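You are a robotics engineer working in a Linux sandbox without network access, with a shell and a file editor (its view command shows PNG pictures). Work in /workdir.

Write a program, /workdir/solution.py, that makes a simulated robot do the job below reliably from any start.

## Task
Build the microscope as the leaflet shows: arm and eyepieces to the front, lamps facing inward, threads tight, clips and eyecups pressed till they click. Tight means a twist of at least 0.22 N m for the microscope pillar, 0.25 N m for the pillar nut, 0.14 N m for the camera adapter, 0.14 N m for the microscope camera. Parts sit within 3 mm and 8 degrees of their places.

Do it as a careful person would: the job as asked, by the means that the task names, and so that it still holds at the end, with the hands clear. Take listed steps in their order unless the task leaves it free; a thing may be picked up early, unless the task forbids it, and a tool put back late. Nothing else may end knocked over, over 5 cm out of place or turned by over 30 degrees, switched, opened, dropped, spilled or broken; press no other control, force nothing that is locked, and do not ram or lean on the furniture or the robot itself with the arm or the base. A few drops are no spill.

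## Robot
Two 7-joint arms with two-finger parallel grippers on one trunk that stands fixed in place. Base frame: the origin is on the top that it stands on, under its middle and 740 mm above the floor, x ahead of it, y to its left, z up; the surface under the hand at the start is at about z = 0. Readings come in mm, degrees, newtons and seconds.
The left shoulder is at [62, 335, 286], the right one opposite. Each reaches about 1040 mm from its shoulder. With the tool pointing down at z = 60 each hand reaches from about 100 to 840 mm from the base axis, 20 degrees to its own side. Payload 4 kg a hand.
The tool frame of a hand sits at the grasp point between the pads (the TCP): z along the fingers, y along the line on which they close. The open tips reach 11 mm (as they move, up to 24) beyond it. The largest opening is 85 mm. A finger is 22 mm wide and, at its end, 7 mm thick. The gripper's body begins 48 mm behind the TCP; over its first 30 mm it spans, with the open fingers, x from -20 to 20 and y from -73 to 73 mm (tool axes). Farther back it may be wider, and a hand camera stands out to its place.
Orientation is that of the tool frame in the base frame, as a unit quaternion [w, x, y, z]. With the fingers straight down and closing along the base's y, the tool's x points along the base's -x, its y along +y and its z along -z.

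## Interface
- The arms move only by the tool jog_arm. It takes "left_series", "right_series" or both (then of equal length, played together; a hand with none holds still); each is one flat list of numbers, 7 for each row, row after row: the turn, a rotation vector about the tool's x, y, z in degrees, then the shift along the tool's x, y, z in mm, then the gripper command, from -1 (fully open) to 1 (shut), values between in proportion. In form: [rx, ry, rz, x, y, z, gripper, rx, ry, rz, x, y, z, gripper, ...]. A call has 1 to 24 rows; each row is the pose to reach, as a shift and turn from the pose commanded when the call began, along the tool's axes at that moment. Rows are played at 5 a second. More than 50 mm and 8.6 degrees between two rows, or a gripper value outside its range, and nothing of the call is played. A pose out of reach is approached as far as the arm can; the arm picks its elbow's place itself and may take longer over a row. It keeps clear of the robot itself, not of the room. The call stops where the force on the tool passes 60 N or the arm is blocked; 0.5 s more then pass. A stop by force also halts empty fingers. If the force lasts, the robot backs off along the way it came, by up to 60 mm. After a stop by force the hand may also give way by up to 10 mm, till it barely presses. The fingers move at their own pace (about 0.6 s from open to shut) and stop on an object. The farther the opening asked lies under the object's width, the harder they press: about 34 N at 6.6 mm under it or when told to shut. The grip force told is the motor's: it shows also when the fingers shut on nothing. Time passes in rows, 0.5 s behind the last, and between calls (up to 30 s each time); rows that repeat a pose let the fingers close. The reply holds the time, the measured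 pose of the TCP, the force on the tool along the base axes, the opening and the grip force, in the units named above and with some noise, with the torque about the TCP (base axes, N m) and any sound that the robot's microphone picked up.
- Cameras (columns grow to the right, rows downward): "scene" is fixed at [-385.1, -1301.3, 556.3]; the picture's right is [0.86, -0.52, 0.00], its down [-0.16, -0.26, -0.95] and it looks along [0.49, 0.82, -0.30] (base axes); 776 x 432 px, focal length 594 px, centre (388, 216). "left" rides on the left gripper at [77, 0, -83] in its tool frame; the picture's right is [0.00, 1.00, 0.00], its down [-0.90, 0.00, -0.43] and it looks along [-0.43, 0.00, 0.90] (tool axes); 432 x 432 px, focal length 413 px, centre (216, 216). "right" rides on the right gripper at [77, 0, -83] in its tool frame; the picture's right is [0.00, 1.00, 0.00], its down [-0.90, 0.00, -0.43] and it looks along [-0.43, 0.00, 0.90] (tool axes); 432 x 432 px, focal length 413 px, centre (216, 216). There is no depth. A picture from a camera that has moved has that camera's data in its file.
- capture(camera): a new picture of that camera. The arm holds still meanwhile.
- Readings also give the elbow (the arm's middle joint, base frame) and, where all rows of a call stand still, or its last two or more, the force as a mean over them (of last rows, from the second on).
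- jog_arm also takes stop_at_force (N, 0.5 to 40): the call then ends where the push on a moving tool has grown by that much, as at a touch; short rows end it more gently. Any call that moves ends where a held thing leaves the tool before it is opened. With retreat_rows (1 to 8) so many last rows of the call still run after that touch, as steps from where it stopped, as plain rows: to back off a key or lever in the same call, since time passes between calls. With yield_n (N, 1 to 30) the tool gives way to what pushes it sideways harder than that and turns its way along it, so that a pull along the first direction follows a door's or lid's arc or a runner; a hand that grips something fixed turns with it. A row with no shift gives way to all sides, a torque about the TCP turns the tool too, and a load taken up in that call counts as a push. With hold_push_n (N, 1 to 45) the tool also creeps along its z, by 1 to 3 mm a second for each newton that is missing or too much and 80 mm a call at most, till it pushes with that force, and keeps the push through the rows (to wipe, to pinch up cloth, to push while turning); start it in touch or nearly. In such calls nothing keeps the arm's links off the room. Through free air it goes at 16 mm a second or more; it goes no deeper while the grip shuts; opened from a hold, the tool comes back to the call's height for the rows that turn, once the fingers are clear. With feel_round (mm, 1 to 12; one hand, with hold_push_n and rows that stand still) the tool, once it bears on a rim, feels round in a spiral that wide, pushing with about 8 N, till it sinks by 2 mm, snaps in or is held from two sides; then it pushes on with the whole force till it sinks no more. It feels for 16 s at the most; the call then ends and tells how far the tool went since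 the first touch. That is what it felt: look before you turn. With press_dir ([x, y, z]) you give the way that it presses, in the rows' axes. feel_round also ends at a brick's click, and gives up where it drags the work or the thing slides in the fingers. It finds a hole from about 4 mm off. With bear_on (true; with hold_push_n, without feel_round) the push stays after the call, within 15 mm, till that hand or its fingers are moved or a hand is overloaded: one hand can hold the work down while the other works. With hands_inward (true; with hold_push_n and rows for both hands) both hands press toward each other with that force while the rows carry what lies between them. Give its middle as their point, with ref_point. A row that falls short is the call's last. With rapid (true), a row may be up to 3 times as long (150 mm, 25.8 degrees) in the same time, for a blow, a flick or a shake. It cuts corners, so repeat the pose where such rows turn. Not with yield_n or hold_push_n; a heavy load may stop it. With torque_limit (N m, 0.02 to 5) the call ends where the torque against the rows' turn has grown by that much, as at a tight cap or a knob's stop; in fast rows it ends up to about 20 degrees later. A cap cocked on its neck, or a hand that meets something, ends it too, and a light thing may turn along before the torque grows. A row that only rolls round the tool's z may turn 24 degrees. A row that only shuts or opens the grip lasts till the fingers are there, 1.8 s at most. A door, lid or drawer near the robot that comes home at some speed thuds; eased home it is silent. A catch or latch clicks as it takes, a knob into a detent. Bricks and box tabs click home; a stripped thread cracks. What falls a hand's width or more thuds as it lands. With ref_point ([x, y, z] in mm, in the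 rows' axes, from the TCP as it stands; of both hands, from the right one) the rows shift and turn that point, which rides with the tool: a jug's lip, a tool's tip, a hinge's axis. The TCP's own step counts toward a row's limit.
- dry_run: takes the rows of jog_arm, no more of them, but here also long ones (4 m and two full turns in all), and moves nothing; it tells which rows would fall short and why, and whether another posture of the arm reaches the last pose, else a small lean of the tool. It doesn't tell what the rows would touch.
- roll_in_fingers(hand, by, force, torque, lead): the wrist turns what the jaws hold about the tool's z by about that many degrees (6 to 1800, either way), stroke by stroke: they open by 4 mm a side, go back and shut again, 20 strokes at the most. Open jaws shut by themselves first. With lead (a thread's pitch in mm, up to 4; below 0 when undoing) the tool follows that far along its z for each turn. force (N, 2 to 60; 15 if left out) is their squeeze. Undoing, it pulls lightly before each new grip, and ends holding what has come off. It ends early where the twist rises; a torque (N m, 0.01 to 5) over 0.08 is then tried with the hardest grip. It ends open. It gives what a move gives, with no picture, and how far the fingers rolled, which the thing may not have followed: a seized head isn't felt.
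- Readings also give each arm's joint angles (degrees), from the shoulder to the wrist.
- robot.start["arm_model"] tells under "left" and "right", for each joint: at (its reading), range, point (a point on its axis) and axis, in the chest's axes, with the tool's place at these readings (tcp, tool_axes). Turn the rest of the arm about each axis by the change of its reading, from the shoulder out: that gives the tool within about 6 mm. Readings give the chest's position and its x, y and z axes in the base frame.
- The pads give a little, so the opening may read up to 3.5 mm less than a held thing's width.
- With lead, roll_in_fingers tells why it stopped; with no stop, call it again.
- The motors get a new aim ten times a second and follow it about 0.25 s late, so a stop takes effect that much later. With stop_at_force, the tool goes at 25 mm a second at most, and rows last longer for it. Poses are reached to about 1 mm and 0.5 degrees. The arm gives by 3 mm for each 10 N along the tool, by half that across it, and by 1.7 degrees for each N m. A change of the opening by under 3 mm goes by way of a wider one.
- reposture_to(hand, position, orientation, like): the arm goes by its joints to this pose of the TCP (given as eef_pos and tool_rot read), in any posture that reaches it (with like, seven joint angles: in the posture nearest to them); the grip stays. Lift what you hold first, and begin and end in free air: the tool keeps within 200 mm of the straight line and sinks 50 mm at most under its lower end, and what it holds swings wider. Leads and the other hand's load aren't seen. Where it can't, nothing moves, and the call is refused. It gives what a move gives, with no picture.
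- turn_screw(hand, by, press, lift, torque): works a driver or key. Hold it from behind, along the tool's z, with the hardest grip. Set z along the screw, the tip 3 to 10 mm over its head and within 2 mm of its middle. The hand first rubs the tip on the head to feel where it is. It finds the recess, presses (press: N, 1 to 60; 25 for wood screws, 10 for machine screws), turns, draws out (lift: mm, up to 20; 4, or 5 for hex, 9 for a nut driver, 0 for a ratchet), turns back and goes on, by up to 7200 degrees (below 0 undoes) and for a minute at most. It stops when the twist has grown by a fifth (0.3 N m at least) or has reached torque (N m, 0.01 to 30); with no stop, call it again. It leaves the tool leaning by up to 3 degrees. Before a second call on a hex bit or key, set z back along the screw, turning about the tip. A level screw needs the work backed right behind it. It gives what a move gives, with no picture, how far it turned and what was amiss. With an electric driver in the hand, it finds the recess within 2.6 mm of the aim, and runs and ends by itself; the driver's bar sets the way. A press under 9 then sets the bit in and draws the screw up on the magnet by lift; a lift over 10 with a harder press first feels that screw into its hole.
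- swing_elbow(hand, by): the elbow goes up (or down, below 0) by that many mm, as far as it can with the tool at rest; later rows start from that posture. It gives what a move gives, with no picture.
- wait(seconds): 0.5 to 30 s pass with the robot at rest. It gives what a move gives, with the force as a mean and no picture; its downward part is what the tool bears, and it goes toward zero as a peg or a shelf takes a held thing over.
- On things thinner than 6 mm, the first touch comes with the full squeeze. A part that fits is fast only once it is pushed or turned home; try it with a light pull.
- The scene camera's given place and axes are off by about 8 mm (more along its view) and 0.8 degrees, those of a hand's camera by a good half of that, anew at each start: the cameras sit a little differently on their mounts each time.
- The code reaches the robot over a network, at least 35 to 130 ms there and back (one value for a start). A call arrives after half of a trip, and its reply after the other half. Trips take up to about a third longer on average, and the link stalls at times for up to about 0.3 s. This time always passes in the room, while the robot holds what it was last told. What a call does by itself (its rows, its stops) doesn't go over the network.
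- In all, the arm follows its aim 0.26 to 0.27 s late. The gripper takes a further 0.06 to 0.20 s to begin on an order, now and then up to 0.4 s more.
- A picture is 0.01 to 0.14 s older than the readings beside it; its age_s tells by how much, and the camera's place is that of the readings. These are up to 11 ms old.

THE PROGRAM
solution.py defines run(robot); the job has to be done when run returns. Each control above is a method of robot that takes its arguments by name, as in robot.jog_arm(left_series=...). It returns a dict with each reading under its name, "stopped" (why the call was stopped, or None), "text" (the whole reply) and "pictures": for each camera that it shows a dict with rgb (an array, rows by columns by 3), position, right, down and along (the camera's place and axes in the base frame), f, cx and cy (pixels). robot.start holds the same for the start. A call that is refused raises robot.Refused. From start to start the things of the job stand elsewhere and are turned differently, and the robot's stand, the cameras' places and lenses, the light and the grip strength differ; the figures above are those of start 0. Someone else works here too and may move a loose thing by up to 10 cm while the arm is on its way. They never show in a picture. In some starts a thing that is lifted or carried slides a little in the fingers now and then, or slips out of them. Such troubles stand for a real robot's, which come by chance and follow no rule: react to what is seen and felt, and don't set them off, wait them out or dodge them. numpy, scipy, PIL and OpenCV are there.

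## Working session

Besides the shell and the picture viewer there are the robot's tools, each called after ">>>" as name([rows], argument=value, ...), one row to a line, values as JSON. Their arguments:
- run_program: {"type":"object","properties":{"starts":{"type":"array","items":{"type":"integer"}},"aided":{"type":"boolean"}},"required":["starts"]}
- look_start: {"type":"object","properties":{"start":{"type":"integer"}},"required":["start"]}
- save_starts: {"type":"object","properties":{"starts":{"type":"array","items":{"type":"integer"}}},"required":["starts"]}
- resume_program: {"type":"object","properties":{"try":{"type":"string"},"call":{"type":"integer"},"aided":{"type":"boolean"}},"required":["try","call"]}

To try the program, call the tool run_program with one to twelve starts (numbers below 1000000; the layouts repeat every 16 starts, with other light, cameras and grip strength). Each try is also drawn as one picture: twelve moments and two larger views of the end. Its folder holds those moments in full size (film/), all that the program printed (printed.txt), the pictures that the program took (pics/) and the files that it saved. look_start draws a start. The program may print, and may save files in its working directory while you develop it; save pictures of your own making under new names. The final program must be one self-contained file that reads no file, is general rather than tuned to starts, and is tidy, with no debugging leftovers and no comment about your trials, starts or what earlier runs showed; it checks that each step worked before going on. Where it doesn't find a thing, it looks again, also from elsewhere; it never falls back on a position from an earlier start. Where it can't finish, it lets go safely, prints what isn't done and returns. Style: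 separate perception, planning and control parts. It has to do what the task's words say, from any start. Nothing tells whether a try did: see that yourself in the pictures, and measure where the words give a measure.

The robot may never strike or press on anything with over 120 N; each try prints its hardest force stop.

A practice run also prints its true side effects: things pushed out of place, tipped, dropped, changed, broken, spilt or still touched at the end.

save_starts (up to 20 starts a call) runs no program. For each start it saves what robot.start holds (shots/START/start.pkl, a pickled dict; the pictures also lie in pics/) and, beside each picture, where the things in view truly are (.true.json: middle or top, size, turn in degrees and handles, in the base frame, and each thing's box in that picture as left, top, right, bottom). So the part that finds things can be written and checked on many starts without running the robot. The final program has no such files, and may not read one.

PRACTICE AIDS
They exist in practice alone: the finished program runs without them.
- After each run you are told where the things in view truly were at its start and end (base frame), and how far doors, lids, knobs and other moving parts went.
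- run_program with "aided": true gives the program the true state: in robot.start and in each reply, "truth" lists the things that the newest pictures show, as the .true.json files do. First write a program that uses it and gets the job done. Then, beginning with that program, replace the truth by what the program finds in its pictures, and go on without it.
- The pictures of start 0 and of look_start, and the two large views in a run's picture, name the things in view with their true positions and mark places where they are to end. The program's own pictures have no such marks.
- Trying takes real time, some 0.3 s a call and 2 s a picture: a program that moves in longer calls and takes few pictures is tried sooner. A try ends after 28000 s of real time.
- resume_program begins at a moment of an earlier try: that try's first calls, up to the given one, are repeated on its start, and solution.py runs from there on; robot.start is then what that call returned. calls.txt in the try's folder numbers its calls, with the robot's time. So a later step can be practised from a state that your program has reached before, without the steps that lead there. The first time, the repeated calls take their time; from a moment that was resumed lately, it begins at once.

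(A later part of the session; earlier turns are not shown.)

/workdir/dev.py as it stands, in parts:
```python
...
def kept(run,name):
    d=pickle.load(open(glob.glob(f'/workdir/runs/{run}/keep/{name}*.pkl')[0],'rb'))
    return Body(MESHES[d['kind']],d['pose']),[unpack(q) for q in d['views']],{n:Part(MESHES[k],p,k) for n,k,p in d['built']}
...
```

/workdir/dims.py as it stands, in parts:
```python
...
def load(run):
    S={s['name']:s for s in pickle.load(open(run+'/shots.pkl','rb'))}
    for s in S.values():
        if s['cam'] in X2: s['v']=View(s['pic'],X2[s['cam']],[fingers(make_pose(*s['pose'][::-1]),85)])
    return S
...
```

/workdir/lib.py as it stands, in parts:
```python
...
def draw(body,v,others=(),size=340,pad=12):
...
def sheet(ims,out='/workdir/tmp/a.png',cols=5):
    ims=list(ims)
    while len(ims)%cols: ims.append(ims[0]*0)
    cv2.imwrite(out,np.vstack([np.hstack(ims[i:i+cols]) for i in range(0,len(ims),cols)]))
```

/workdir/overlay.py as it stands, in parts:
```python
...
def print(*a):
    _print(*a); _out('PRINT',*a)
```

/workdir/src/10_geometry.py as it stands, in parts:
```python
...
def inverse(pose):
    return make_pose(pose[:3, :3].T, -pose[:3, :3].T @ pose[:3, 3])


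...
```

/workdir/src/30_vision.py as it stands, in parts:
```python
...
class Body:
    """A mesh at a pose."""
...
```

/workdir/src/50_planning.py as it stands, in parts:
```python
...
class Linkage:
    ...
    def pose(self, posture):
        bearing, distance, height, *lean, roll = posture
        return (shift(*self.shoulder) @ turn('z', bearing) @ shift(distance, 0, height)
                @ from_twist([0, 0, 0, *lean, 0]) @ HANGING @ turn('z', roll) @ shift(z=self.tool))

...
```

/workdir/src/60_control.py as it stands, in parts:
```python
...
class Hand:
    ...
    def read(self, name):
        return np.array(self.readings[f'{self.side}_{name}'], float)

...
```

```bash
cd /workdir; grep -B3 -A12 "lamp has slid\|relay has slid" runs/029_start19/log.txt | cut -c1-130; grep "plan" runs/029_start19/log.txt | cut -c1-100
```

```text
 301    458 grip 16.30 22.2 [-0.05  0.15  0.22] [ 0.24  0.06  0.45  0.27  0.16 -0.11]
 303    459 in hand [-0.02  0.03  0.49 -0.02  0.36 -0.05] 0.47 k0303_19
 308    466 in hand [-3.    0.05  8.54 -0.01 -1.37  0.  ] 0.22 0.47 k0308_20
 308    466 PRINT The lamp has slid in the fingers by 9 mm and 1 degrees.
 312    470 in hand [-0.22  0.09  0.04 -0.    0.    0.02] 0.47 0.51 k0312_21
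 312    470 locate base [-0.5  -1.01 -0.    0.   -0.    0.05] 0.61 2365 k0312_22
 326    484   lower 17.00 False [-0.43 -0.01 17.55  0.23 -0.28 -0.25] 
 327    485   force [-0.4   0.09 -0.26] at [-0.33  0.09 17.85  0.23 -0.28 -0.25] 
 328    487   lower 4 False [ 0.09  0.11  3.65  0.05 -0.3  -0.21] 
 329    488   force [-0.64 -0.01 -0.24] at [ 0.07 -0.01  3.65  0.23 -0.28 -0.25] 
 330    490   lower -3 True [-0.23  0.09 -0.55  0.23 -0.28 -0.25] 
 332    492   force [-1.67 -0.65  3.93] at [-0.23  0.19 -0.65  0.23 -0.28 -0.25] 
 341    502 after [1.03 0.07 0.6  0.08 0.32 0.23] 0.57 370 k0341_23
 341    502 ===== fit the second lamp real 544 cpu 109
 344    511 plan lamp right 15 180 cost 0.71
 348    520 seen lamp [-0.05  0.02 -0.47  0.62  0.02 -0.25] 0.62 k0348_24
--
1243   1745 grip 19.60 21.9 [ 0.18 -0.16 -0.1 ] [ 0.19 -0.15 -0.49 -0.17 -0.06  0.18]
1245   1746 in hand [-0.24 -0.48  0.56  0.11  0.24 -0.06] 0.44 k1245_85
1249   1753 in hand [-1.16  0.05  4.39 -0.03  0.25  0.  ] 0.33 0.64 k1249_86
1249   1753 PRINT The relay has slid in the fingers by 5 mm and 0 degrees.
1252   1755 in hand [ 0.01 -0.04 -0.11  0.02  0.1  -0.01] 0.69 0.69 k1252_87
1252   1755 locate viewing head [-0.05  0.76 -0.    0.    0.    0.13] 0.62 2916 k1252_88
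1266   1769   lower 8.50 True [ 0.37  0.92 11.88  0.13 -0.22  0.05] 
1268   1772   force [1.19 1.12 0.5 ] at [-0.3   0.89  9.49  0.09 -0.37  0.01] 
1269   1773   lower 8.50 False [-0.36  0.17  8.39  0.19 -0.32  0.04] 
1270   1774   force [0.93 1.67 0.4 ] at [-0.32  0.09  8.49  0.09 -0.37  0.01] 
1272   1775   lower 4 False [ 0.07  1.01  4.68  0.11 -0.23  0.14] 
1273   1776   force [0.2  0.15 0.26] at [ 0.02  1.04  4.87  0.04 -0.28  0.03] 
1274   1778   lower -3 True [ 0.02  1.04 -1.13  0.04 -0.28  0.03] 
1276   1781   force [-0.03  0.18  3.28] at [ 0.02  1.04 -1.23  0.04 -0.28  0.03] 
1284   1790 after [-0.08 -0.13 -1.51 -0.06  0.03 -0.  ] 0.75 204 k1284_89
1284   1790 ===== fit the camera adapter real 1830 cpu 188
 124    240 plan disc right 35 30 cost 1.79
 178    302 plan clip right 25 60 cost 1.66
 227    362 plan clip right 25 60 cost 1.76
 284    435 plan lamp left -25 0 cost 1.44
 344    511 plan lamp right 15 180 cost 0.71
 403    585 plan pillar right 0 345 cost 1.37
 623    878 plan pillar left -55 270 cost 5.48
 659    942 plan sleeve right 55 240 cost 2.32
 733   1030 plan arm right 0 270 cost 0.90
 810   1123 plan collar right 0 345 cost 0.45
 868   1214 plan nut left -15 225 cost 1.51
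 909   1276 plan nut right 0 345 cost 0.36
1114   1582 plan zoom right 15 285 cost 0.59
1172   1655 plan head right 0 270 cost 0.01
1227   1721 plan relay right 25 240 cost 1.49
1285   1790 plan adapter right 0 270 cost 0.00
1427   1984 plan camera right 0 270 cost 0.03
1565   2180 plan eyepiece right 15 225 cost 0.65
1623   2249 plan eyepiece right 15 225 cost 0.69
1871   2504 plan eyepiece right 15 225 cost 0.75
```

```bash
cd /workdir; cat > tmp/q1.py <<'E'
exec(open('/workdir/dev.py').read())
ims=[]
for r,n0,n1 in (('029_start31','k0521_25','k0528_27'),('029_start22','k0355_19','k0362_21')):
    b0,V0,_=kept(r,n0); b,V,_=kept(r,n1); v=V[0]; v.own_parts=v.own_parts[:1]
    b=Body(b.mesh,v.pose@inverse(V0[0].pose)@b0.pose); ims.append(draw(b,v,size=600))
for r,n in (('029_start31','k0510_24'),('029_start22','k0342_18'),('029_start19','k0348_24'),('029_start19','k0341_23')):
    b,V,_=kept(r,n); ims.append(draw(b,V[0],size=600))
sheet(ims,cols=3)
E
OMP_NUM_THREADS=1 python3 tmp/q1.py; python3 - <<'E'
import cv2,numpy as np
ims=[cv2.resize(cv2.imread(f'/workdir/runs/009_start2/{n}.png'),(760,760),interpolation=cv2.INTER_CUBIC) for n in('lamp_0','lamp_1','clip_0','clip_1')]
cv2.imwrite('/workdir/tmp/b.png',np.vstack([np.hstack(ims[:2]),np.hstack(ims[2:])]))
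E
```

```text
(no output)
```

View /workdir/tmp/a.png

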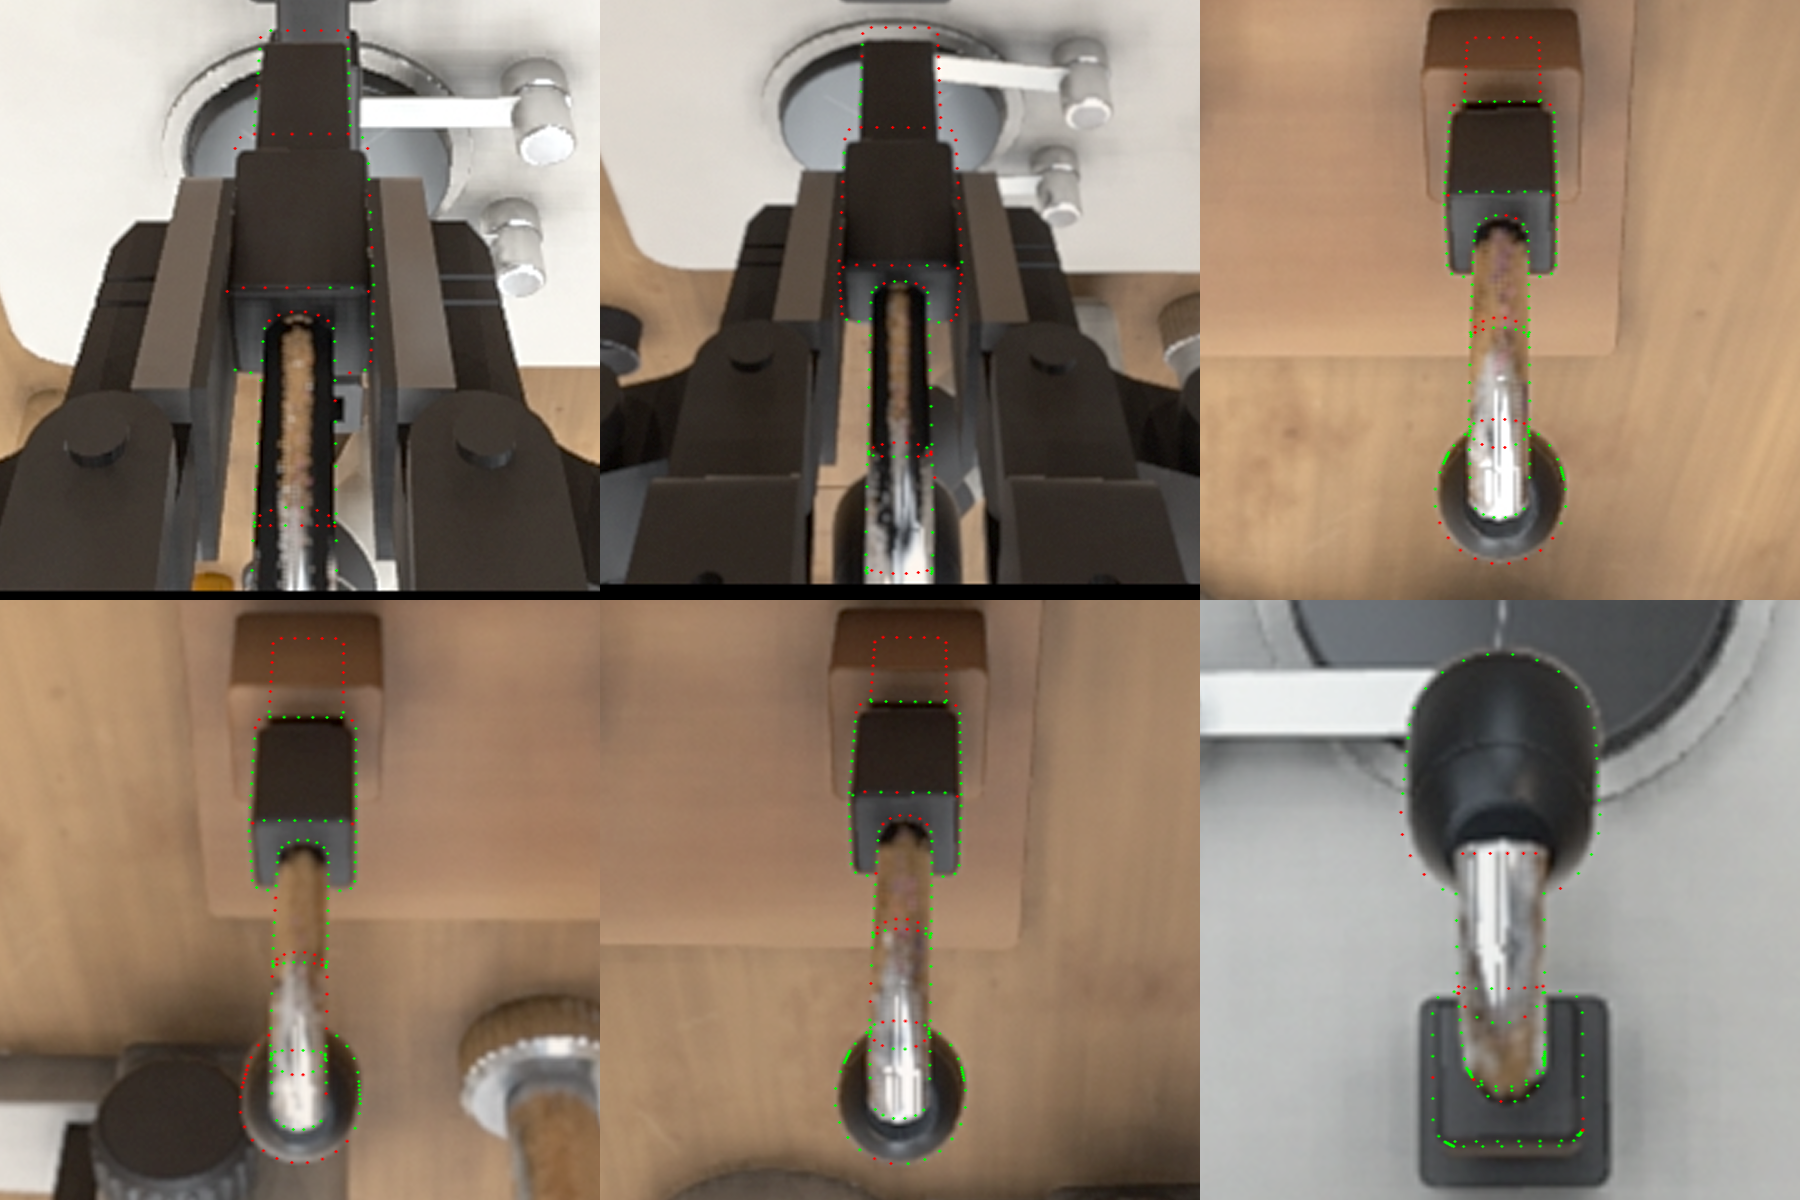

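```bash
cd /workdir; cat mont.py | head -30; python3 - <<'E'
import pickle
d=pickle.load(open('/workdir/runs/009_start2/shots.pkl','rb'))
print(type(d)); k=list(d)[0] if isinstance(d,dict) else 0; print(list(d)[:12] if isinstance(d,dict) else len(d)); print({a:type(b) for a,b in d[k].items()})
E
python3 - <<'E'
import json,glob
for n in range(16):
  s=set()
  for f in glob.glob(f'/workdir/shots/{n}/pics/*.true.json'):
    T=json.load(open(f)); T=T['things'] if isinstance(T,dict) else T
    for t in T:
        if t['name'] in('side lamp','stage clip'): s.add((t['name'][-4:],*map(int,t['centre']),int(t['yaw']),t['tilt'],*map(int,t['foot_top_z'])))
  print(n,sorted(s))
E
```

```text
import cv2,numpy as np,sys
def mont(files,out,cols=3,sc=1.3,crop=None):
    ims=[]
    for f in files:
        im=cv2.imread(f)
        if im is None: continue
        if crop: im=im[crop[1]:crop[3],crop[0]:crop[2]]
        im=cv2.resize(im,None,fx=sc,fy=sc,interpolation=cv2.INTER_CUBIC); cv2.putText(im,f.split('/')[-1][:-4],(4,16),0,.55,(0,255,255),1); ims.append(im)
    while len(ims)%cols: ims.append(ims[0]*0)
    cv2.imwrite(out,np.vstack([np.hstack(ims[i:i+cols]) for i in range(0,len(ims),cols)]))
if __name__=='__main__':
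    a=sys.argv; mont([f'{a[1]}/{n}.png' for n in a[5:]],'tmp/'+a[2]+'.png',int(a[3]),float(a[4]))
<class 'list'>
46
{'name': <class 'str'>, 'cam': <class 'str'>, 'pic': <class 'dict'>, 'truth': <class 'list'>, 'pose': <class 'tuple'>}
0 [('clip', 159, 127, 17, -123, 0, 7, 26), ('clip', 182, 162, 17, -123, 0, 7, 26), ('lamp', 425, 214, 13, 79, 90, 3, 23)]
1 [('clip', 95, -93, 17, -106, 0, 7, 26), ('clip', 107, -52, 17, -106, 0, 7, 26), ('lamp', 363, 8, 45, -90, 3, 3, 88), ('lamp', 433, 8, 45, -90, 3, 3, 88)]
2 [('clip', 257, 157, 17, -95, 0, 7, 26), ('clip', 261, 199, 17, -95, 0, 7, 26), ('lamp', 435, 263, 45, -92, 3, 3, 88), ('lamp', 505, 261, 45, -92, 3, 3, 88)]
3 [('clip', 193, -289, 17, -98, 0, 7, 26), ('clip', 199, -247, 17, -98, 0, 7, 26), ('lamp', 333, -199, 45, -91, 3, 3, 88)]
4 [('clip', 300, -125, 17, -82, 0, 7, 26), ('clip', 305, -166, 17, -82, 0, 7, 26), ('lamp', 540, -213, 45, -109, 3, 3, 88), ('lamp', 606, -236, 45, -109, 3, 3, 88)]
5 [('clip', 174, -112, 17, -126, 0, 7, 26), ('clip', 175, -145, 9, 53, 16, -7, 24), ('lamp', 373, -48, 45, -91, 3, 3, 88), ('lamp', 443, -49, 45, -91, 3, 3, 88)]
6 [('clip', 238, 252, 17, -71, 0, 7, 26), ('clip', 251, 212, 17, -71, 0, 7, 26), ('lamp', 469, 264, 45, -92, 3, 3, 88), ('lamp', 539, 261, 45, -92, 3, 3, 88)]
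7 [('clip', 122, -166, 17, -63, 0, 7, 26), ('clip', 177, -232, 5, 68, 90, -2, 12), ('lamp', 363, -142, 45, -90, 3, 3, 88), ('lamp', 433, -142, 45, -90, 3, 3, 88)]
8 [('clip', 189, -265, 9, -150, 90, 2, 16), ('clip', 202, -322, 17, -94, 0, 7, 26), ('lamp', 479, -368, 45, -89, 3, 3, 88), ('lamp', 549, -366, 45, -89, 3, 3, 88)]
9 [('clip', 236, 41, 17, -86, 0, 7, 26), ('clip', 254, -6, 17, -14, 0, 7, 26), ('lamp', 421, 110, 13, 77, 90, 3, 23), ('lamp', 445, 122, 45, -82, 3, 2, 88)]
10 [('clip', 265, -168, 17, -64, 0, 7, 26), ('clip', 283, -206, 17, -64, 0, 7, 26), ('lamp', 406, -134, 13, 121, 90, 3, 23), ('lamp', 463, -101, 45, -63, 3, 2, 88)]
11 [('clip', 156, 168, 17, -78, 0, 7, 26), ('clip', 165, 126, 17, -78, 0, 7, 26), ('lamp', 450, 262, 45, -91, 3, 3, 88), ('lamp', 520, 261, 45, -91, 3, 3, 88)]
12 [('clip', 219, 164, 17, -79, 0, 7, 26)]
13 [('clip', 213, -259, 17, -52, 0, 7, 26), ('clip', 268, -318, 5, 50, 90, -2, 12), ('lamp', 375, -221, 45, -79, 3, 2, 88), ('lamp', 417, -204, 13, -12, 90, 3, 23)]
14 [('clip', 98, -104, 17, -96, 0, 7, 26), ('clip', 151, -57, 5, 158, 92, -2, 13), ('lamp', 389, -1, 45, -99, 3, 3, 88)]
15 [('clip', 262, 169, 17, -88, 0, 7, 26), ('clip', 264, 127, 17, -88, 0, 7, 26), ('lamp', 359, 301, 45, -81, 3, 3, 88), ('lamp', 428, 312, 45, -81, 3, 3, 88)]
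```

```bash
cd /workdir && wc -l src/* && cat src/00_head* src/10_geometry* src/20_models*
```

```text
    16 src/00_head.py
   202 src/10_geometry.py
   205 src/20_models.py
   287 src/30_vision.py
    92 src/34_calibration.py
   402 src/36_finding.py
   348 src/50_planning.py
   145 src/60_control.py
   174 src/62_crew.py
   300 src/64_fitter.py
   188 src/70_job.py
  2359 total
"""Builds the stereo microscope of the leaflet with a two-armed robot.

The file has five parts: geometry, the models of the parts and of the hand,
perception, planning and control.  The job that ties them together comes last.
Lengths are in mm and angles in degrees; a pose is a 4 x 4 matrix.
"""
import itertools
from collections import Counter
from dataclasses import dataclass
from functools import cached_property, lru_cache, partial

import cv2
import numpy as np
from scipy.spatial import ConvexHull, cKDTree
from scipy.spatial.transform import Rotation


# ======================================================================
# Geometry
# ======================================================================

UP = np.array([0.0, 0.0, 1.0])


def shift(x=0.0, y=0.0, z=0.0):
    pose = np.eye(4)
    pose[:3, 3] = x, y, z
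    return pose


def turn(axis, degrees):
    """The pose turned about the axis 'x', 'y' or 'z'."""
    i = 'xyz'.index(axis)
    j, k = (i + 1) % 3, (i + 2) % 3
    c, s = np.cos(np.radians(degrees)), np.sin(np.radians(degrees))
    pose = np.eye(4)
    pose[j, j], pose[j, k], pose[k, j], pose[k, k] = c, -s, s, c
    return pose


def make_pose(rotation, position):
    pose = np.eye(4)
    pose[:3, :3], pose[:3, 3] = rotation, position
    return pose


def inverse(pose):
    return make_pose(pose[:3, :3].T, -pose[:3, :3].T @ pose[:3, 3])


def apply(pose, points):
    return np.asarray(points, float) @ pose[:3, :3].T + pose[:3, 3]


def from_twist(twist):
    """The pose for a shift (3 numbers) and a rotation vector (3 more)."""
    return make_pose(Rotation.from_rotvec(twist[3:6], degrees=True).as_matrix(), twist[:3])


def to_twist(pose):
    return np.r_[pose[:3, 3], Rotation.from_matrix(pose[:3, :3]).as_rotvec(degrees=True)]


def gap(a, b):
    """The distance and the angle between two poses."""
    twist = to_twist(inverse(a) @ b)
    return np.linalg.norm(twist[:3]), np.linalg.norm(twist[3:])


def between(a, b, share):
    return a @ from_twist(to_twist(inverse(a) @ b) * share)


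def unit(vector):
    return vector / np.maximum(np.linalg.norm(vector, axis=-1, keepdims=True), 1e-9)


def heading(vector):
    return np.degrees(np.arctan2(vector[1], vector[0]))


def level_pose(pose, z=0.0):
    """The pose set upright at a height, with its heading kept."""
    return shift(*pose[:2, 3], z) @ turn('z', heading(pose[:3, 0]))


def angle_between(a, b):
    return np.degrees(np.arccos(np.clip(unit(a) @ unit(b), -1, 1)))


def wrap(degrees):
    return (degrees + 180) % 360 - 180


def lathe(profile, pose=np.eye(4), sides=36):
    """A round solid.  The profile lists (radius, z) points, from below over the
    outside to the top; a third entry gives the material from that point on."""
    angles = np.linspace(0, 2 * np.pi, sides, endpoint=False)
    rings = [np.c_[r * np.cos(angles), r * np.sin(angles), np.full(sides, z)] for r, z, *_ in profile]
    return apply(pose, rings), materials_along(profile)


def slab(length, width, corner, profile, pose=np.eye(4)):
    """A solid with the outline of a rounded rectangle.  The profile lists
    (inset, z) points as for lathe; an inset of None stands for the middle."""
    steps = 5 if corner > 2 else 1
    angles = np.radians([90 * (side + k / steps) for side in range(4) for k in range(steps + 1)])
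    signs = np.repeat([[1, 1], [-1, 1], [-1, -1], [1, -1]], steps + 1, axis=0)
    rings = []
    for inset, z, *_ in profile:
        ring = np.zeros((len(angles), 2))
        if inset is not None:
            radius = max(corner - inset, 0.2)
            ring = signs * ([length / 2 - inset - radius, width / 2 - inset - radius])
            ring = ring + radius * np.c_[np.cos(angles), np.sin(angles)]
        rings.append(np.c_[ring, np.full(len(ring), z)])
    return apply(pose, rings), materials_along(profile)


def block(xs, ys, zs, material, corner=0.2, bevel=0.0):
    """A box between the given bounds."""
    profile = [(None, zs[0], material), (0, zs[0]), (0, zs[1]), (None, zs[1])]
    if bevel:
        profile[1:3] = [(bevel, zs[0]), (0, zs[0] + bevel), (0, zs[1] - bevel), (bevel, zs[1])]
    return slab(xs[1] - xs[0], ys[1] - ys[0], corner, profile, shift(np.mean(xs), np.mean(ys)))


def rod(start, end, radius, material):
    """A cylinder between two points."""
    start, end = np.array(start, float), np.array(end, float)
    length = np.linalg.norm(end - start)
    rotation = Rotation.align_vectors([end - start], [UP])[0].as_matrix()
    profile = [(0, 0, material), (radius, 0), (radius, length), (0, length)]
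    return lathe(profile, make_pose(rotation, start), 16)


def materials_along(profile):
    materials = []
    for point in profile[:-1]:
        materials.append(point[2] if len(point) > 2 else materials[-1])
    return materials


class Mesh:
    """The flat faces of some solids, with points along their edges."""

    def __init__(self, solids):
        quads, materials, ends, sides = [], [], [], []
        count = 0
        for rings, ring_materials in solids:
            bands, n = len(rings) - 1, rings.shape[1]
            following = np.roll(rings, -1, axis=1)
            quads.append(np.stack([rings[:-1], following[:-1], following[1:], rings[1:]], 2).reshape(-1, 4, 3))
            materials.append(np.repeat(ring_materials, n))
            face = count + np.arange(bands * n).reshape(bands, n)
            closed = np.allclose(rings[0], rings[-1])
            below, above = (np.roll(face, 1, 0), face) if closed else (face[:-1], face[1:])
            rim = slice(0, -1) if closed else slice(1, -1)
            ends += [np.stack([rings[rim], following[rim]], 2).reshape(-1, 2, 3),
                     np.stack([rings[:-1], rings[1:]], 2).reshape(-1, 2, 3)]
            sides += [np.c_[below.ravel(), above.ravel()], np.c_[np.roll(face, 1, 1).ravel(), face.ravel()]]
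            count += bands * n
        self.quads, self.materials = np.vstack(quads), np.concatenate(materials)
        cross = np.cross(self.quads[:, 2] - self.quads[:, 0], self.quads[:, 3] - self.quads[:, 1])
        self.normals, self.areas = unit(cross), np.linalg.norm(cross, axis=1) / 2
        self.centres = self.quads.mean(1)
        self.edge_ends, self.edge_faces = np.vstack(ends), np.vstack(sides)
        corners = self.quads.reshape(-1, 3)
        self.low, self.high = corners.min(0), corners.max(0)
        self.middle = (self.low + self.high) / 2
        self.radius = np.linalg.norm(corners - self.middle, axis=1).max()

    @cached_property
    def edge_samples(self):
        """Points on the edges that can show: point, direction, length, both faces, whether it is a crease."""
        first, second = self.edge_faces.T
        bend = (self.normals[first] * self.normals[second]).sum(1)
        painted = self.materials[first] != self.materials[second]
        along = self.edge_ends[:, 1] - self.edge_ends[:, 0]
        length = np.linalg.norm(along, axis=1)
        counts = np.where(((bend < 0.9999) | painted) & (length > 0.5), np.ceil(length / 2.5), 0).astype(int)
        edge = np.repeat(np.arange(len(counts)), counts)
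        share = (np.arange(len(edge)) - (np.cumsum(counts) - counts)[edge] + 0.5) / counts[edge]
        points = self.edge_ends[edge, 0] + along[edge] * share[:, None]
        crease = (bend < 0.5) | painted
        return points, unit(along[edge]), length[edge] / counts[edge], self.edge_faces[edge], crease[edge]

    def scatter(self, count, weights=1.0):
        """Points spread evenly over the faces, and the face of each."""
        total = np.cumsum(self.areas * weights)
        index = np.arange(count)
        face = np.searchsorted(total, (index + 0.5) / count * total[-1])
        u, v = (index * 0.7548777 % 1)[:, None], (index * 0.5698403 % 1)[:, None]
        a, b, c, d = self.quads[face].transpose(1, 0, 2)
        near, far = np.linalg.norm(b - a, axis=1)[:, None], np.linalg.norm(c - d, axis=1)[:, None]
        v = v * (near + far) / (near + np.sqrt(near ** 2 + v * (far ** 2 - near ** 2)) + 1e-9)
        return (a + (b - a) * u) * (1 - v) + (d + (c - d) * u) * v, face

    @cached_property
    def cloud(self):
        """Points some 4 mm apart that stand for the solid in collision tests."""
        points = np.vstack([self.scatter(int(self.areas.sum() / 8))[0], self.edge_samples[0]])
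        return points[np.unique(np.floor(points / 4).astype(int), axis=0, return_index=True)[1]]

    @cached_property
    def mass_centre(self):
        triangles = np.vstack([self.quads[:, :3], self.quads[:, [0, 2, 3]]]) - self.middle
        volumes = np.linalg.det(triangles)
        return self.middle + volumes @ triangles.sum(1) / 4 / volumes.sum()

    def toppled(self, down):
        """The pose in which it comes to rest on the plane z = 0, if set down with that direction downward."""
        planes = ConvexHull(self.quads.reshape(-1, 3) - self.mass_centre).equations
        for _ in range(8):
            plane = planes[np.argmax(planes[:, :3] @ down / -planes[:, 3])]
            down = plane[:3]
        rotation = Rotation.align_vectors([-UP], [down])[0].as_matrix()
        return make_pose(rotation, -plane[3] * UP - rotation @ self.mass_centre)


# ======================================================================
# Models of the parts and of the hand
# ======================================================================

DARK, WHITE, CHROME, BLUE, RED, BRASS, GREY, WOOD = range(8)
TINTS = np.array([[45, 45, 48], [205, 203, 200], [160, 160, 160], [25, 70, 170],
                  [185, 25, 22], [170, 130, 30], [80, 82, 90], [150, 108, 68]], float)


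def tube_mesh(inner, outer, height, material):
    return Mesh([lathe([(inner, 0, material), (outer, 0), (outer, height), (inner, height), (inner, 0)])])


def base_mesh():
    solids = [slab(210, 180, 18, [(None, 0, WHITE), (2.6, 0), (0, 2.6), (0, 17.4), (2.6, 20), (None, 20)]),
              lathe([(4.7, 20, CHROME), (4.7, 33.8), (4, 34.5), (0, 34.5)], shift(75), 20),
              lathe([(34.7, 20, WHITE), (34.7, 22.6), (29.5, 22.6, GREY), (29.5, 20.5), (0, 20.5)], shift(-20), 48)]
    for side in (-1, 1):
        solids += [lathe([(7, 20, CHROME), (7, 27.7), (2.9, 27.7), (2.9, 20), (0, 20)], shift(26, 22 * side), 20),
                   slab(23, 23, 1.5, [(0, 20, DARK), (0, 42), (4.9, 42), (4.9, 22), (None, 22)], shift(-20, 72 * side))]
    return Mesh(solids)


def clip_mesh():
    return Mesh([lathe([(0, 0, CHROME), (2.4, 0), (2.4, 7.3), (6, 7.3), (6, 18), (5, 19), (0, 19)], sides=20),
                 block((-42, -4), (-3.8, 3.8), (8.5, 9.3), CHROME)])


def lamp_mesh():
    neck = [(0, 0, 44.5), (0, 0, 65.7), (5, 0, 77), (16.5, 0, 79)]
    shade = [(0, 0, DARK), (9, 0), (9, 15), (5, 21), (0, 21)]
    return Mesh([block((-6, 6), (-6, 6), (0, 22), DARK), block((-8, 8), (-8, 8), (22, 44.5), DARK, 1.2),
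                 *(rod(a, b, 3.9, CHROME) for a, b in zip(neck, neck[1:])),
                 lathe(shade, shift(30, 0, 65.4) @ turn('y', -43), 24)])


def arm_mesh():
    knob = [(0, 26.3, DARK), (17, 26.3), (17, 43.8), (14, 46.8), (0, 46.8)]
    return Mesh([block((-28, 28), (-25, 25), (0, 60), WHITE, 6),
                 lathe([(11.5, 60.05, WHITE), (11.49, 60.1, GREY), (0, 60.1)]),
                 block((-40, -28), (-15, 15), (15.5, 55.5), DARK),
                 block((-66, -28), (-19.6, 19.6), (0, 15.3), WHITE),
                 lathe([(26.5, 0, WHITE), (35, 0), (35, 15.4), (26.5, 15.4), (26.5, 0)], shift(-95), 48),
                 *(lathe(knob, shift(-11, 0, 35.5) @ turn('x', angle)) for angle in (-90, 90))])


def tube_mouth(side):
    """The mouth of one of the head's two eyepiece tubes."""
    return shift(-49, 31 * side, 69.7) @ turn('y', -45)


def head_mesh():
    tube = [(15.5, -50, WHITE), (15.5, -24, DARK), (15.5, 0), (12.1, 0), (12.1, -24), (0, -24)]
    return Mesh([lathe([(0, 0, DARK), (20, 0), (20, 11)]),
                 block((-28, 28), (-47, 47), (11, 51), WHITE, 6, 4),
                 lathe([(16, 51, DARK), (16, 65), (10.8, 65), (10.8, 51.5, GREY), (0, 51.5)], shift(9)),
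                 *(lathe(tube, tube_mouth(side)) for side in (-1, 1))])


MESHES = {
    'base': base_mesh(),
    'disc': Mesh([lathe([(0, 0, DARK), (29, 0), (29, 8), (0, 8)], sides=48)]),
    'clip': clip_mesh(),
    'lamp': lamp_mesh(),
    'pillar': Mesh([lathe([(0, 0, CHROME), (20.3, 0), (20.3, 12), (18, 16), (11, 16), (11, 199), (5, 199),
                           (5, 210.3), (4.3, 211), (0, 211)])]),
    'sleeve': tube_mesh(11.5, 17, 104, GREY),
    'arm': arm_mesh(),
    'collar': tube_mesh(12, 19, 20, BLUE),
    'nut': Mesh([lathe([(0, 12, DARK), (5, 12), (5, 0), (19.7, 0), (19.7, 15.6), (15.3, 20, GREY), (0, 20)])]),
    'zoom': Mesh([lathe([(0, 0, DARK), (22.7, 0), (22.7, 18.5, WHITE), (26, 18.5), (26, 48), (29, 48), (29, 56, DARK),
                         (29.5, 56), (29.5, 76), (29, 76, WHITE), (29, 100), (21, 100), (21, 90), (0, 90)], sides=48)]),
    'head': head_mesh(),
    'relay': Mesh([lathe([(0, 0, BRASS), (10, 0), (10, 26), (7.3, 26, GREY), (0, 26)])]),
    'adapter': Mesh([lathe([(0, 0, CHROME), (20, 0), (20, 19), (17, 23), (17, 38), (11.7, 38, DARK), (11.7, 44),
                            (9, 44), (9, 41), (0, 41)])]),
    'camera': Mesh([lathe([(0, 0, DARK), (16.7, 0), (16.7, 8)]),
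                    slab(48, 48, 5, [(None, 8, RED), (0, 8), (0, 44.2), (0.8, 45), (4, 45, GREY), (None, 45)])]),
    'eyepiece': Mesh([lathe([(0, 0, CHROME), (11.2, 0), (11.2, 24.5, DARK), (15, 24.5), (15, 46.6), (12.7, 46.6),
                             (12.7, 52), (9.2, 52, GREY), (0, 52)])]),
    'eyecup': Mesh([lathe([(13, 0, DARK), (16.8, 0), (16.8, 9), (18.5, 17), (17.4, 17), (10.2, 7), (10.2, 5.6),
                           (13, 5.6), (13, 0)])]),
}


# Things that stay where they are.  A rack's frame lies under the first thing that it holds.
SOCKETS, POSTS = (0, 70), ((20, -68), (20, -110))
SOCKET_SOLID = (26, 26, 1, [(0, 3, WOOD), (0, 24), (6.3, 24), (6.3, 3), (None, 3)])
SOCKET = Mesh([slab(*SOCKET_SOLID)])
LAMP_RACK = Mesh([block((-20, 64), (-22.5, 92.5), (0, 3), WOOD, 3), *(slab(*SOCKET_SOLID, shift(y=y)) for y in SOCKETS)])
DISC_RACK = Mesh([block((-32, 32), (-123, 33), (0, 3), WOOD, 3), lathe([(20, 3, WOOD), (20, 12), (0, 12)]),
                  *(lathe([(7.5, 3, WOOD), (7.5, 13.6), (2.8, 13.6), (2.8, 6), (0, 6)], shift(*post), 16) for post in POSTS)])
PEDESTAL = Mesh([lathe([(47, 0, WHITE), (47, 290), (35, 330), (0, 340)], sides=20)])
MAST = Mesh([lathe([(38, 0, GREY), (38, 90), (0, 90)], sides=16), rod((0, 0, 60), (-260, 0, 620), 24, GREY)])


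def fingertip_reach(width):
    """How far the fingertips stand out beyond the TCP."""
    return np.interp(width, [0, 15, 42, 65, 85], [23.9, 24.3, 22.3, 17.9, 10.9])


def finger_boxes(width):
    """The bounds (x, y, z) of the links of both fingers in the tool frame."""
    tip, inner = fingertip_reach(width), width / 2
    links = [(11, inner, inner + 7, tip - 38, tip), (11, inner + 7, inner + 14, tip - 45, tip - 8),
             (14, inner, inner + 32, tip - 58, tip - 38), (20, inner / 2, 50 + 0.28 * width, -50, tip - 50)]
    return [((-half, half), sorted((side * near, side * far)), (back, front))
            for half, near, far, back, front in links for side in (-1, 1)]


def hand_boxes(width):
    """The fingers, the gripper's body and the cameras on it."""
    spread = 62 + 0.14 * width
    return np.array(finger_boxes(width) + [
        ((-20, 20), (-spread, spread), (-95, -46)), ((-57, 97), (-23, 23), (-140, -76)),
        ((-38, 38), (-42, 42), (-140, -88)), ((-45, 90), (-46, 46), (-190, -140))])


@dataclass(frozen=True)
class Grip:
    """Where the fingers take a part: across a width, between a floor and a top.
    Beyond the shoulder's radius their corners may dip under the floor."""
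    width: float
    floor: float
    top: float
    azimuths: tuple = tuple(range(0, 360, 15))
    centre: float = 0.0
    shoulder: float = 22.0


SQUARE = (0, 90, 180, 270)
GRIPS = {
    'disc': [Grip(58, 3.4, 8)],
    'clip': [Grip(12, 10.3, 18, shoulder=4.2)],
    'lamp': [Grip(16, 24.5, 44.5, SQUARE, shoulder=12)],
    'pillar': [Grip(22, 165, 199), Grip(22, 80, 199)],
    'sleeve': [Grip(34, 72, 104), Grip(34, 45, 104)],
    'arm': [Grip(68, 37, 55, (90, 270), centre=-6), Grip(50, 30, 60, (0, 180), centre=16)],
    'collar': [Grip(38, 3, 20)],
    'nut': [Grip(39.5, 3, 15.6)],
    'zoom': [Grip(58, 77, 100), Grip(58, 52, 100)],
    'head': [Grip(32, 52.7, 65, centre=9)],
    'relay': [Grip(20, 15.5, 26)],
    'adapter': [Grip(34, 24.5, 38)],
    'camera': [Grip(48, 20, 44, SQUARE)],
    'eyepiece': [Grip(30, 27, 46.6)],
    'eyecup': [Grip(35, 2.5, 17)],
}
PILLAR_FOOT = Grip(40.6, 2, 12)

WEIGHTS = {kind: 0.5 for kind in MESHES} | {'pillar': 4.1, 'arm': 3.7, 'zoom': 3.7, 'head': 3.4, 'camera': 1.2}

# The turn about its own axis after which a part looks the same; 0 for round parts.
SYMMETRY = {kind: 0 for kind in MESHES} | {'base': 360, 'clip': 360, 'lamp': 360, 'arm': 360, 'head': 360, 'camera': 90}


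@dataclass(frozen=True)
class Thread:
    """A part rests this high on the start of its thread.  It needs a twist (N m), and is given the wanted
    one if the fingers can.  They push it (N) while it runs, and at the last."""
    start: float
    pitch: float
    needed: float
    wanted: float
    push: float = 4.0
    last_push: float = 0.0


@dataclass(frozen=True)
class Step:
    """A step of the leaflet: a part goes in by a depth, to its seat on a part built before.
    It has a lead if the first stretch of that way is a loose fit."""
    name: str
    kind: str
    onto: str
    seat: np.ndarray
    depth: float
    lead: float = 0.0
    click: bool = False
    thread: Thread = None


STEPS = [
    Step('stage disc', 'disc', 'base', shift(-20, 0, 20.5), 2.2),
    *(Step(f'{name} clip', 'clip', 'base', shift(26, 22 * side, 20.4), 7.3, click=True)
      for name, side in (('first', 1), ('second', -1))),
    *(Step(f'{name} lamp', 'lamp', 'base', shift(-20, 72 * side, 20) @ turn('z', -90 * side), 22)
      for name, side in (('first', 1), ('second', -1))),
    Step('pillar', 'pillar', 'base', shift(75, 0, 20), 14.5, thread=Thread(6.4, 1.5, 0.22, 0.4)),
    Step('riser sleeve', 'sleeve', 'pillar', shift(z=16), 195, lead=12),
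    Step('focus arm', 'arm', 'pillar', shift(z=120), 91, lead=12),
    Step('collar', 'collar', 'pillar', shift(z=180), 31, lead=12),
    Step('pillar nut', 'nut', 'pillar', shift(z=200), 11, thread=Thread(9, 1.5, 0.25, 0.38)),
    Step('zoom body', 'zoom', 'focus arm', shift(-95, 0, 15.4 - 48), 48, lead=18.5),
    Step('viewing head', 'head', 'zoom body', shift(z=89), 11),
    Step('relay lens', 'relay', 'viewing head', shift(9, 0, 51.5), 13.5),
    Step('camera adapter', 'adapter', 'viewing head', shift(9, 0, 57), 8, thread=Thread(3, 1.0, 0.14, 0.2, 9, 14)),
    Step('camera', 'camera', 'camera adapter', shift(z=38), 6, thread=Thread(2, 1.0, 0.14, 0.2, 9, 14)),
    *(Step(f'{name} eyepiece', 'eyepiece', 'viewing head', tube_mouth(side) @ shift(z=-24.5), 24.5)
      for name, side in (('first', 1), ('second', -1))),
    *(Step(f'{name} eyecup', 'eyecup', f'{name} eyepiece', shift(z=46.6), 5.4, click=True)
      for name in ('first', 'second')),
]
```

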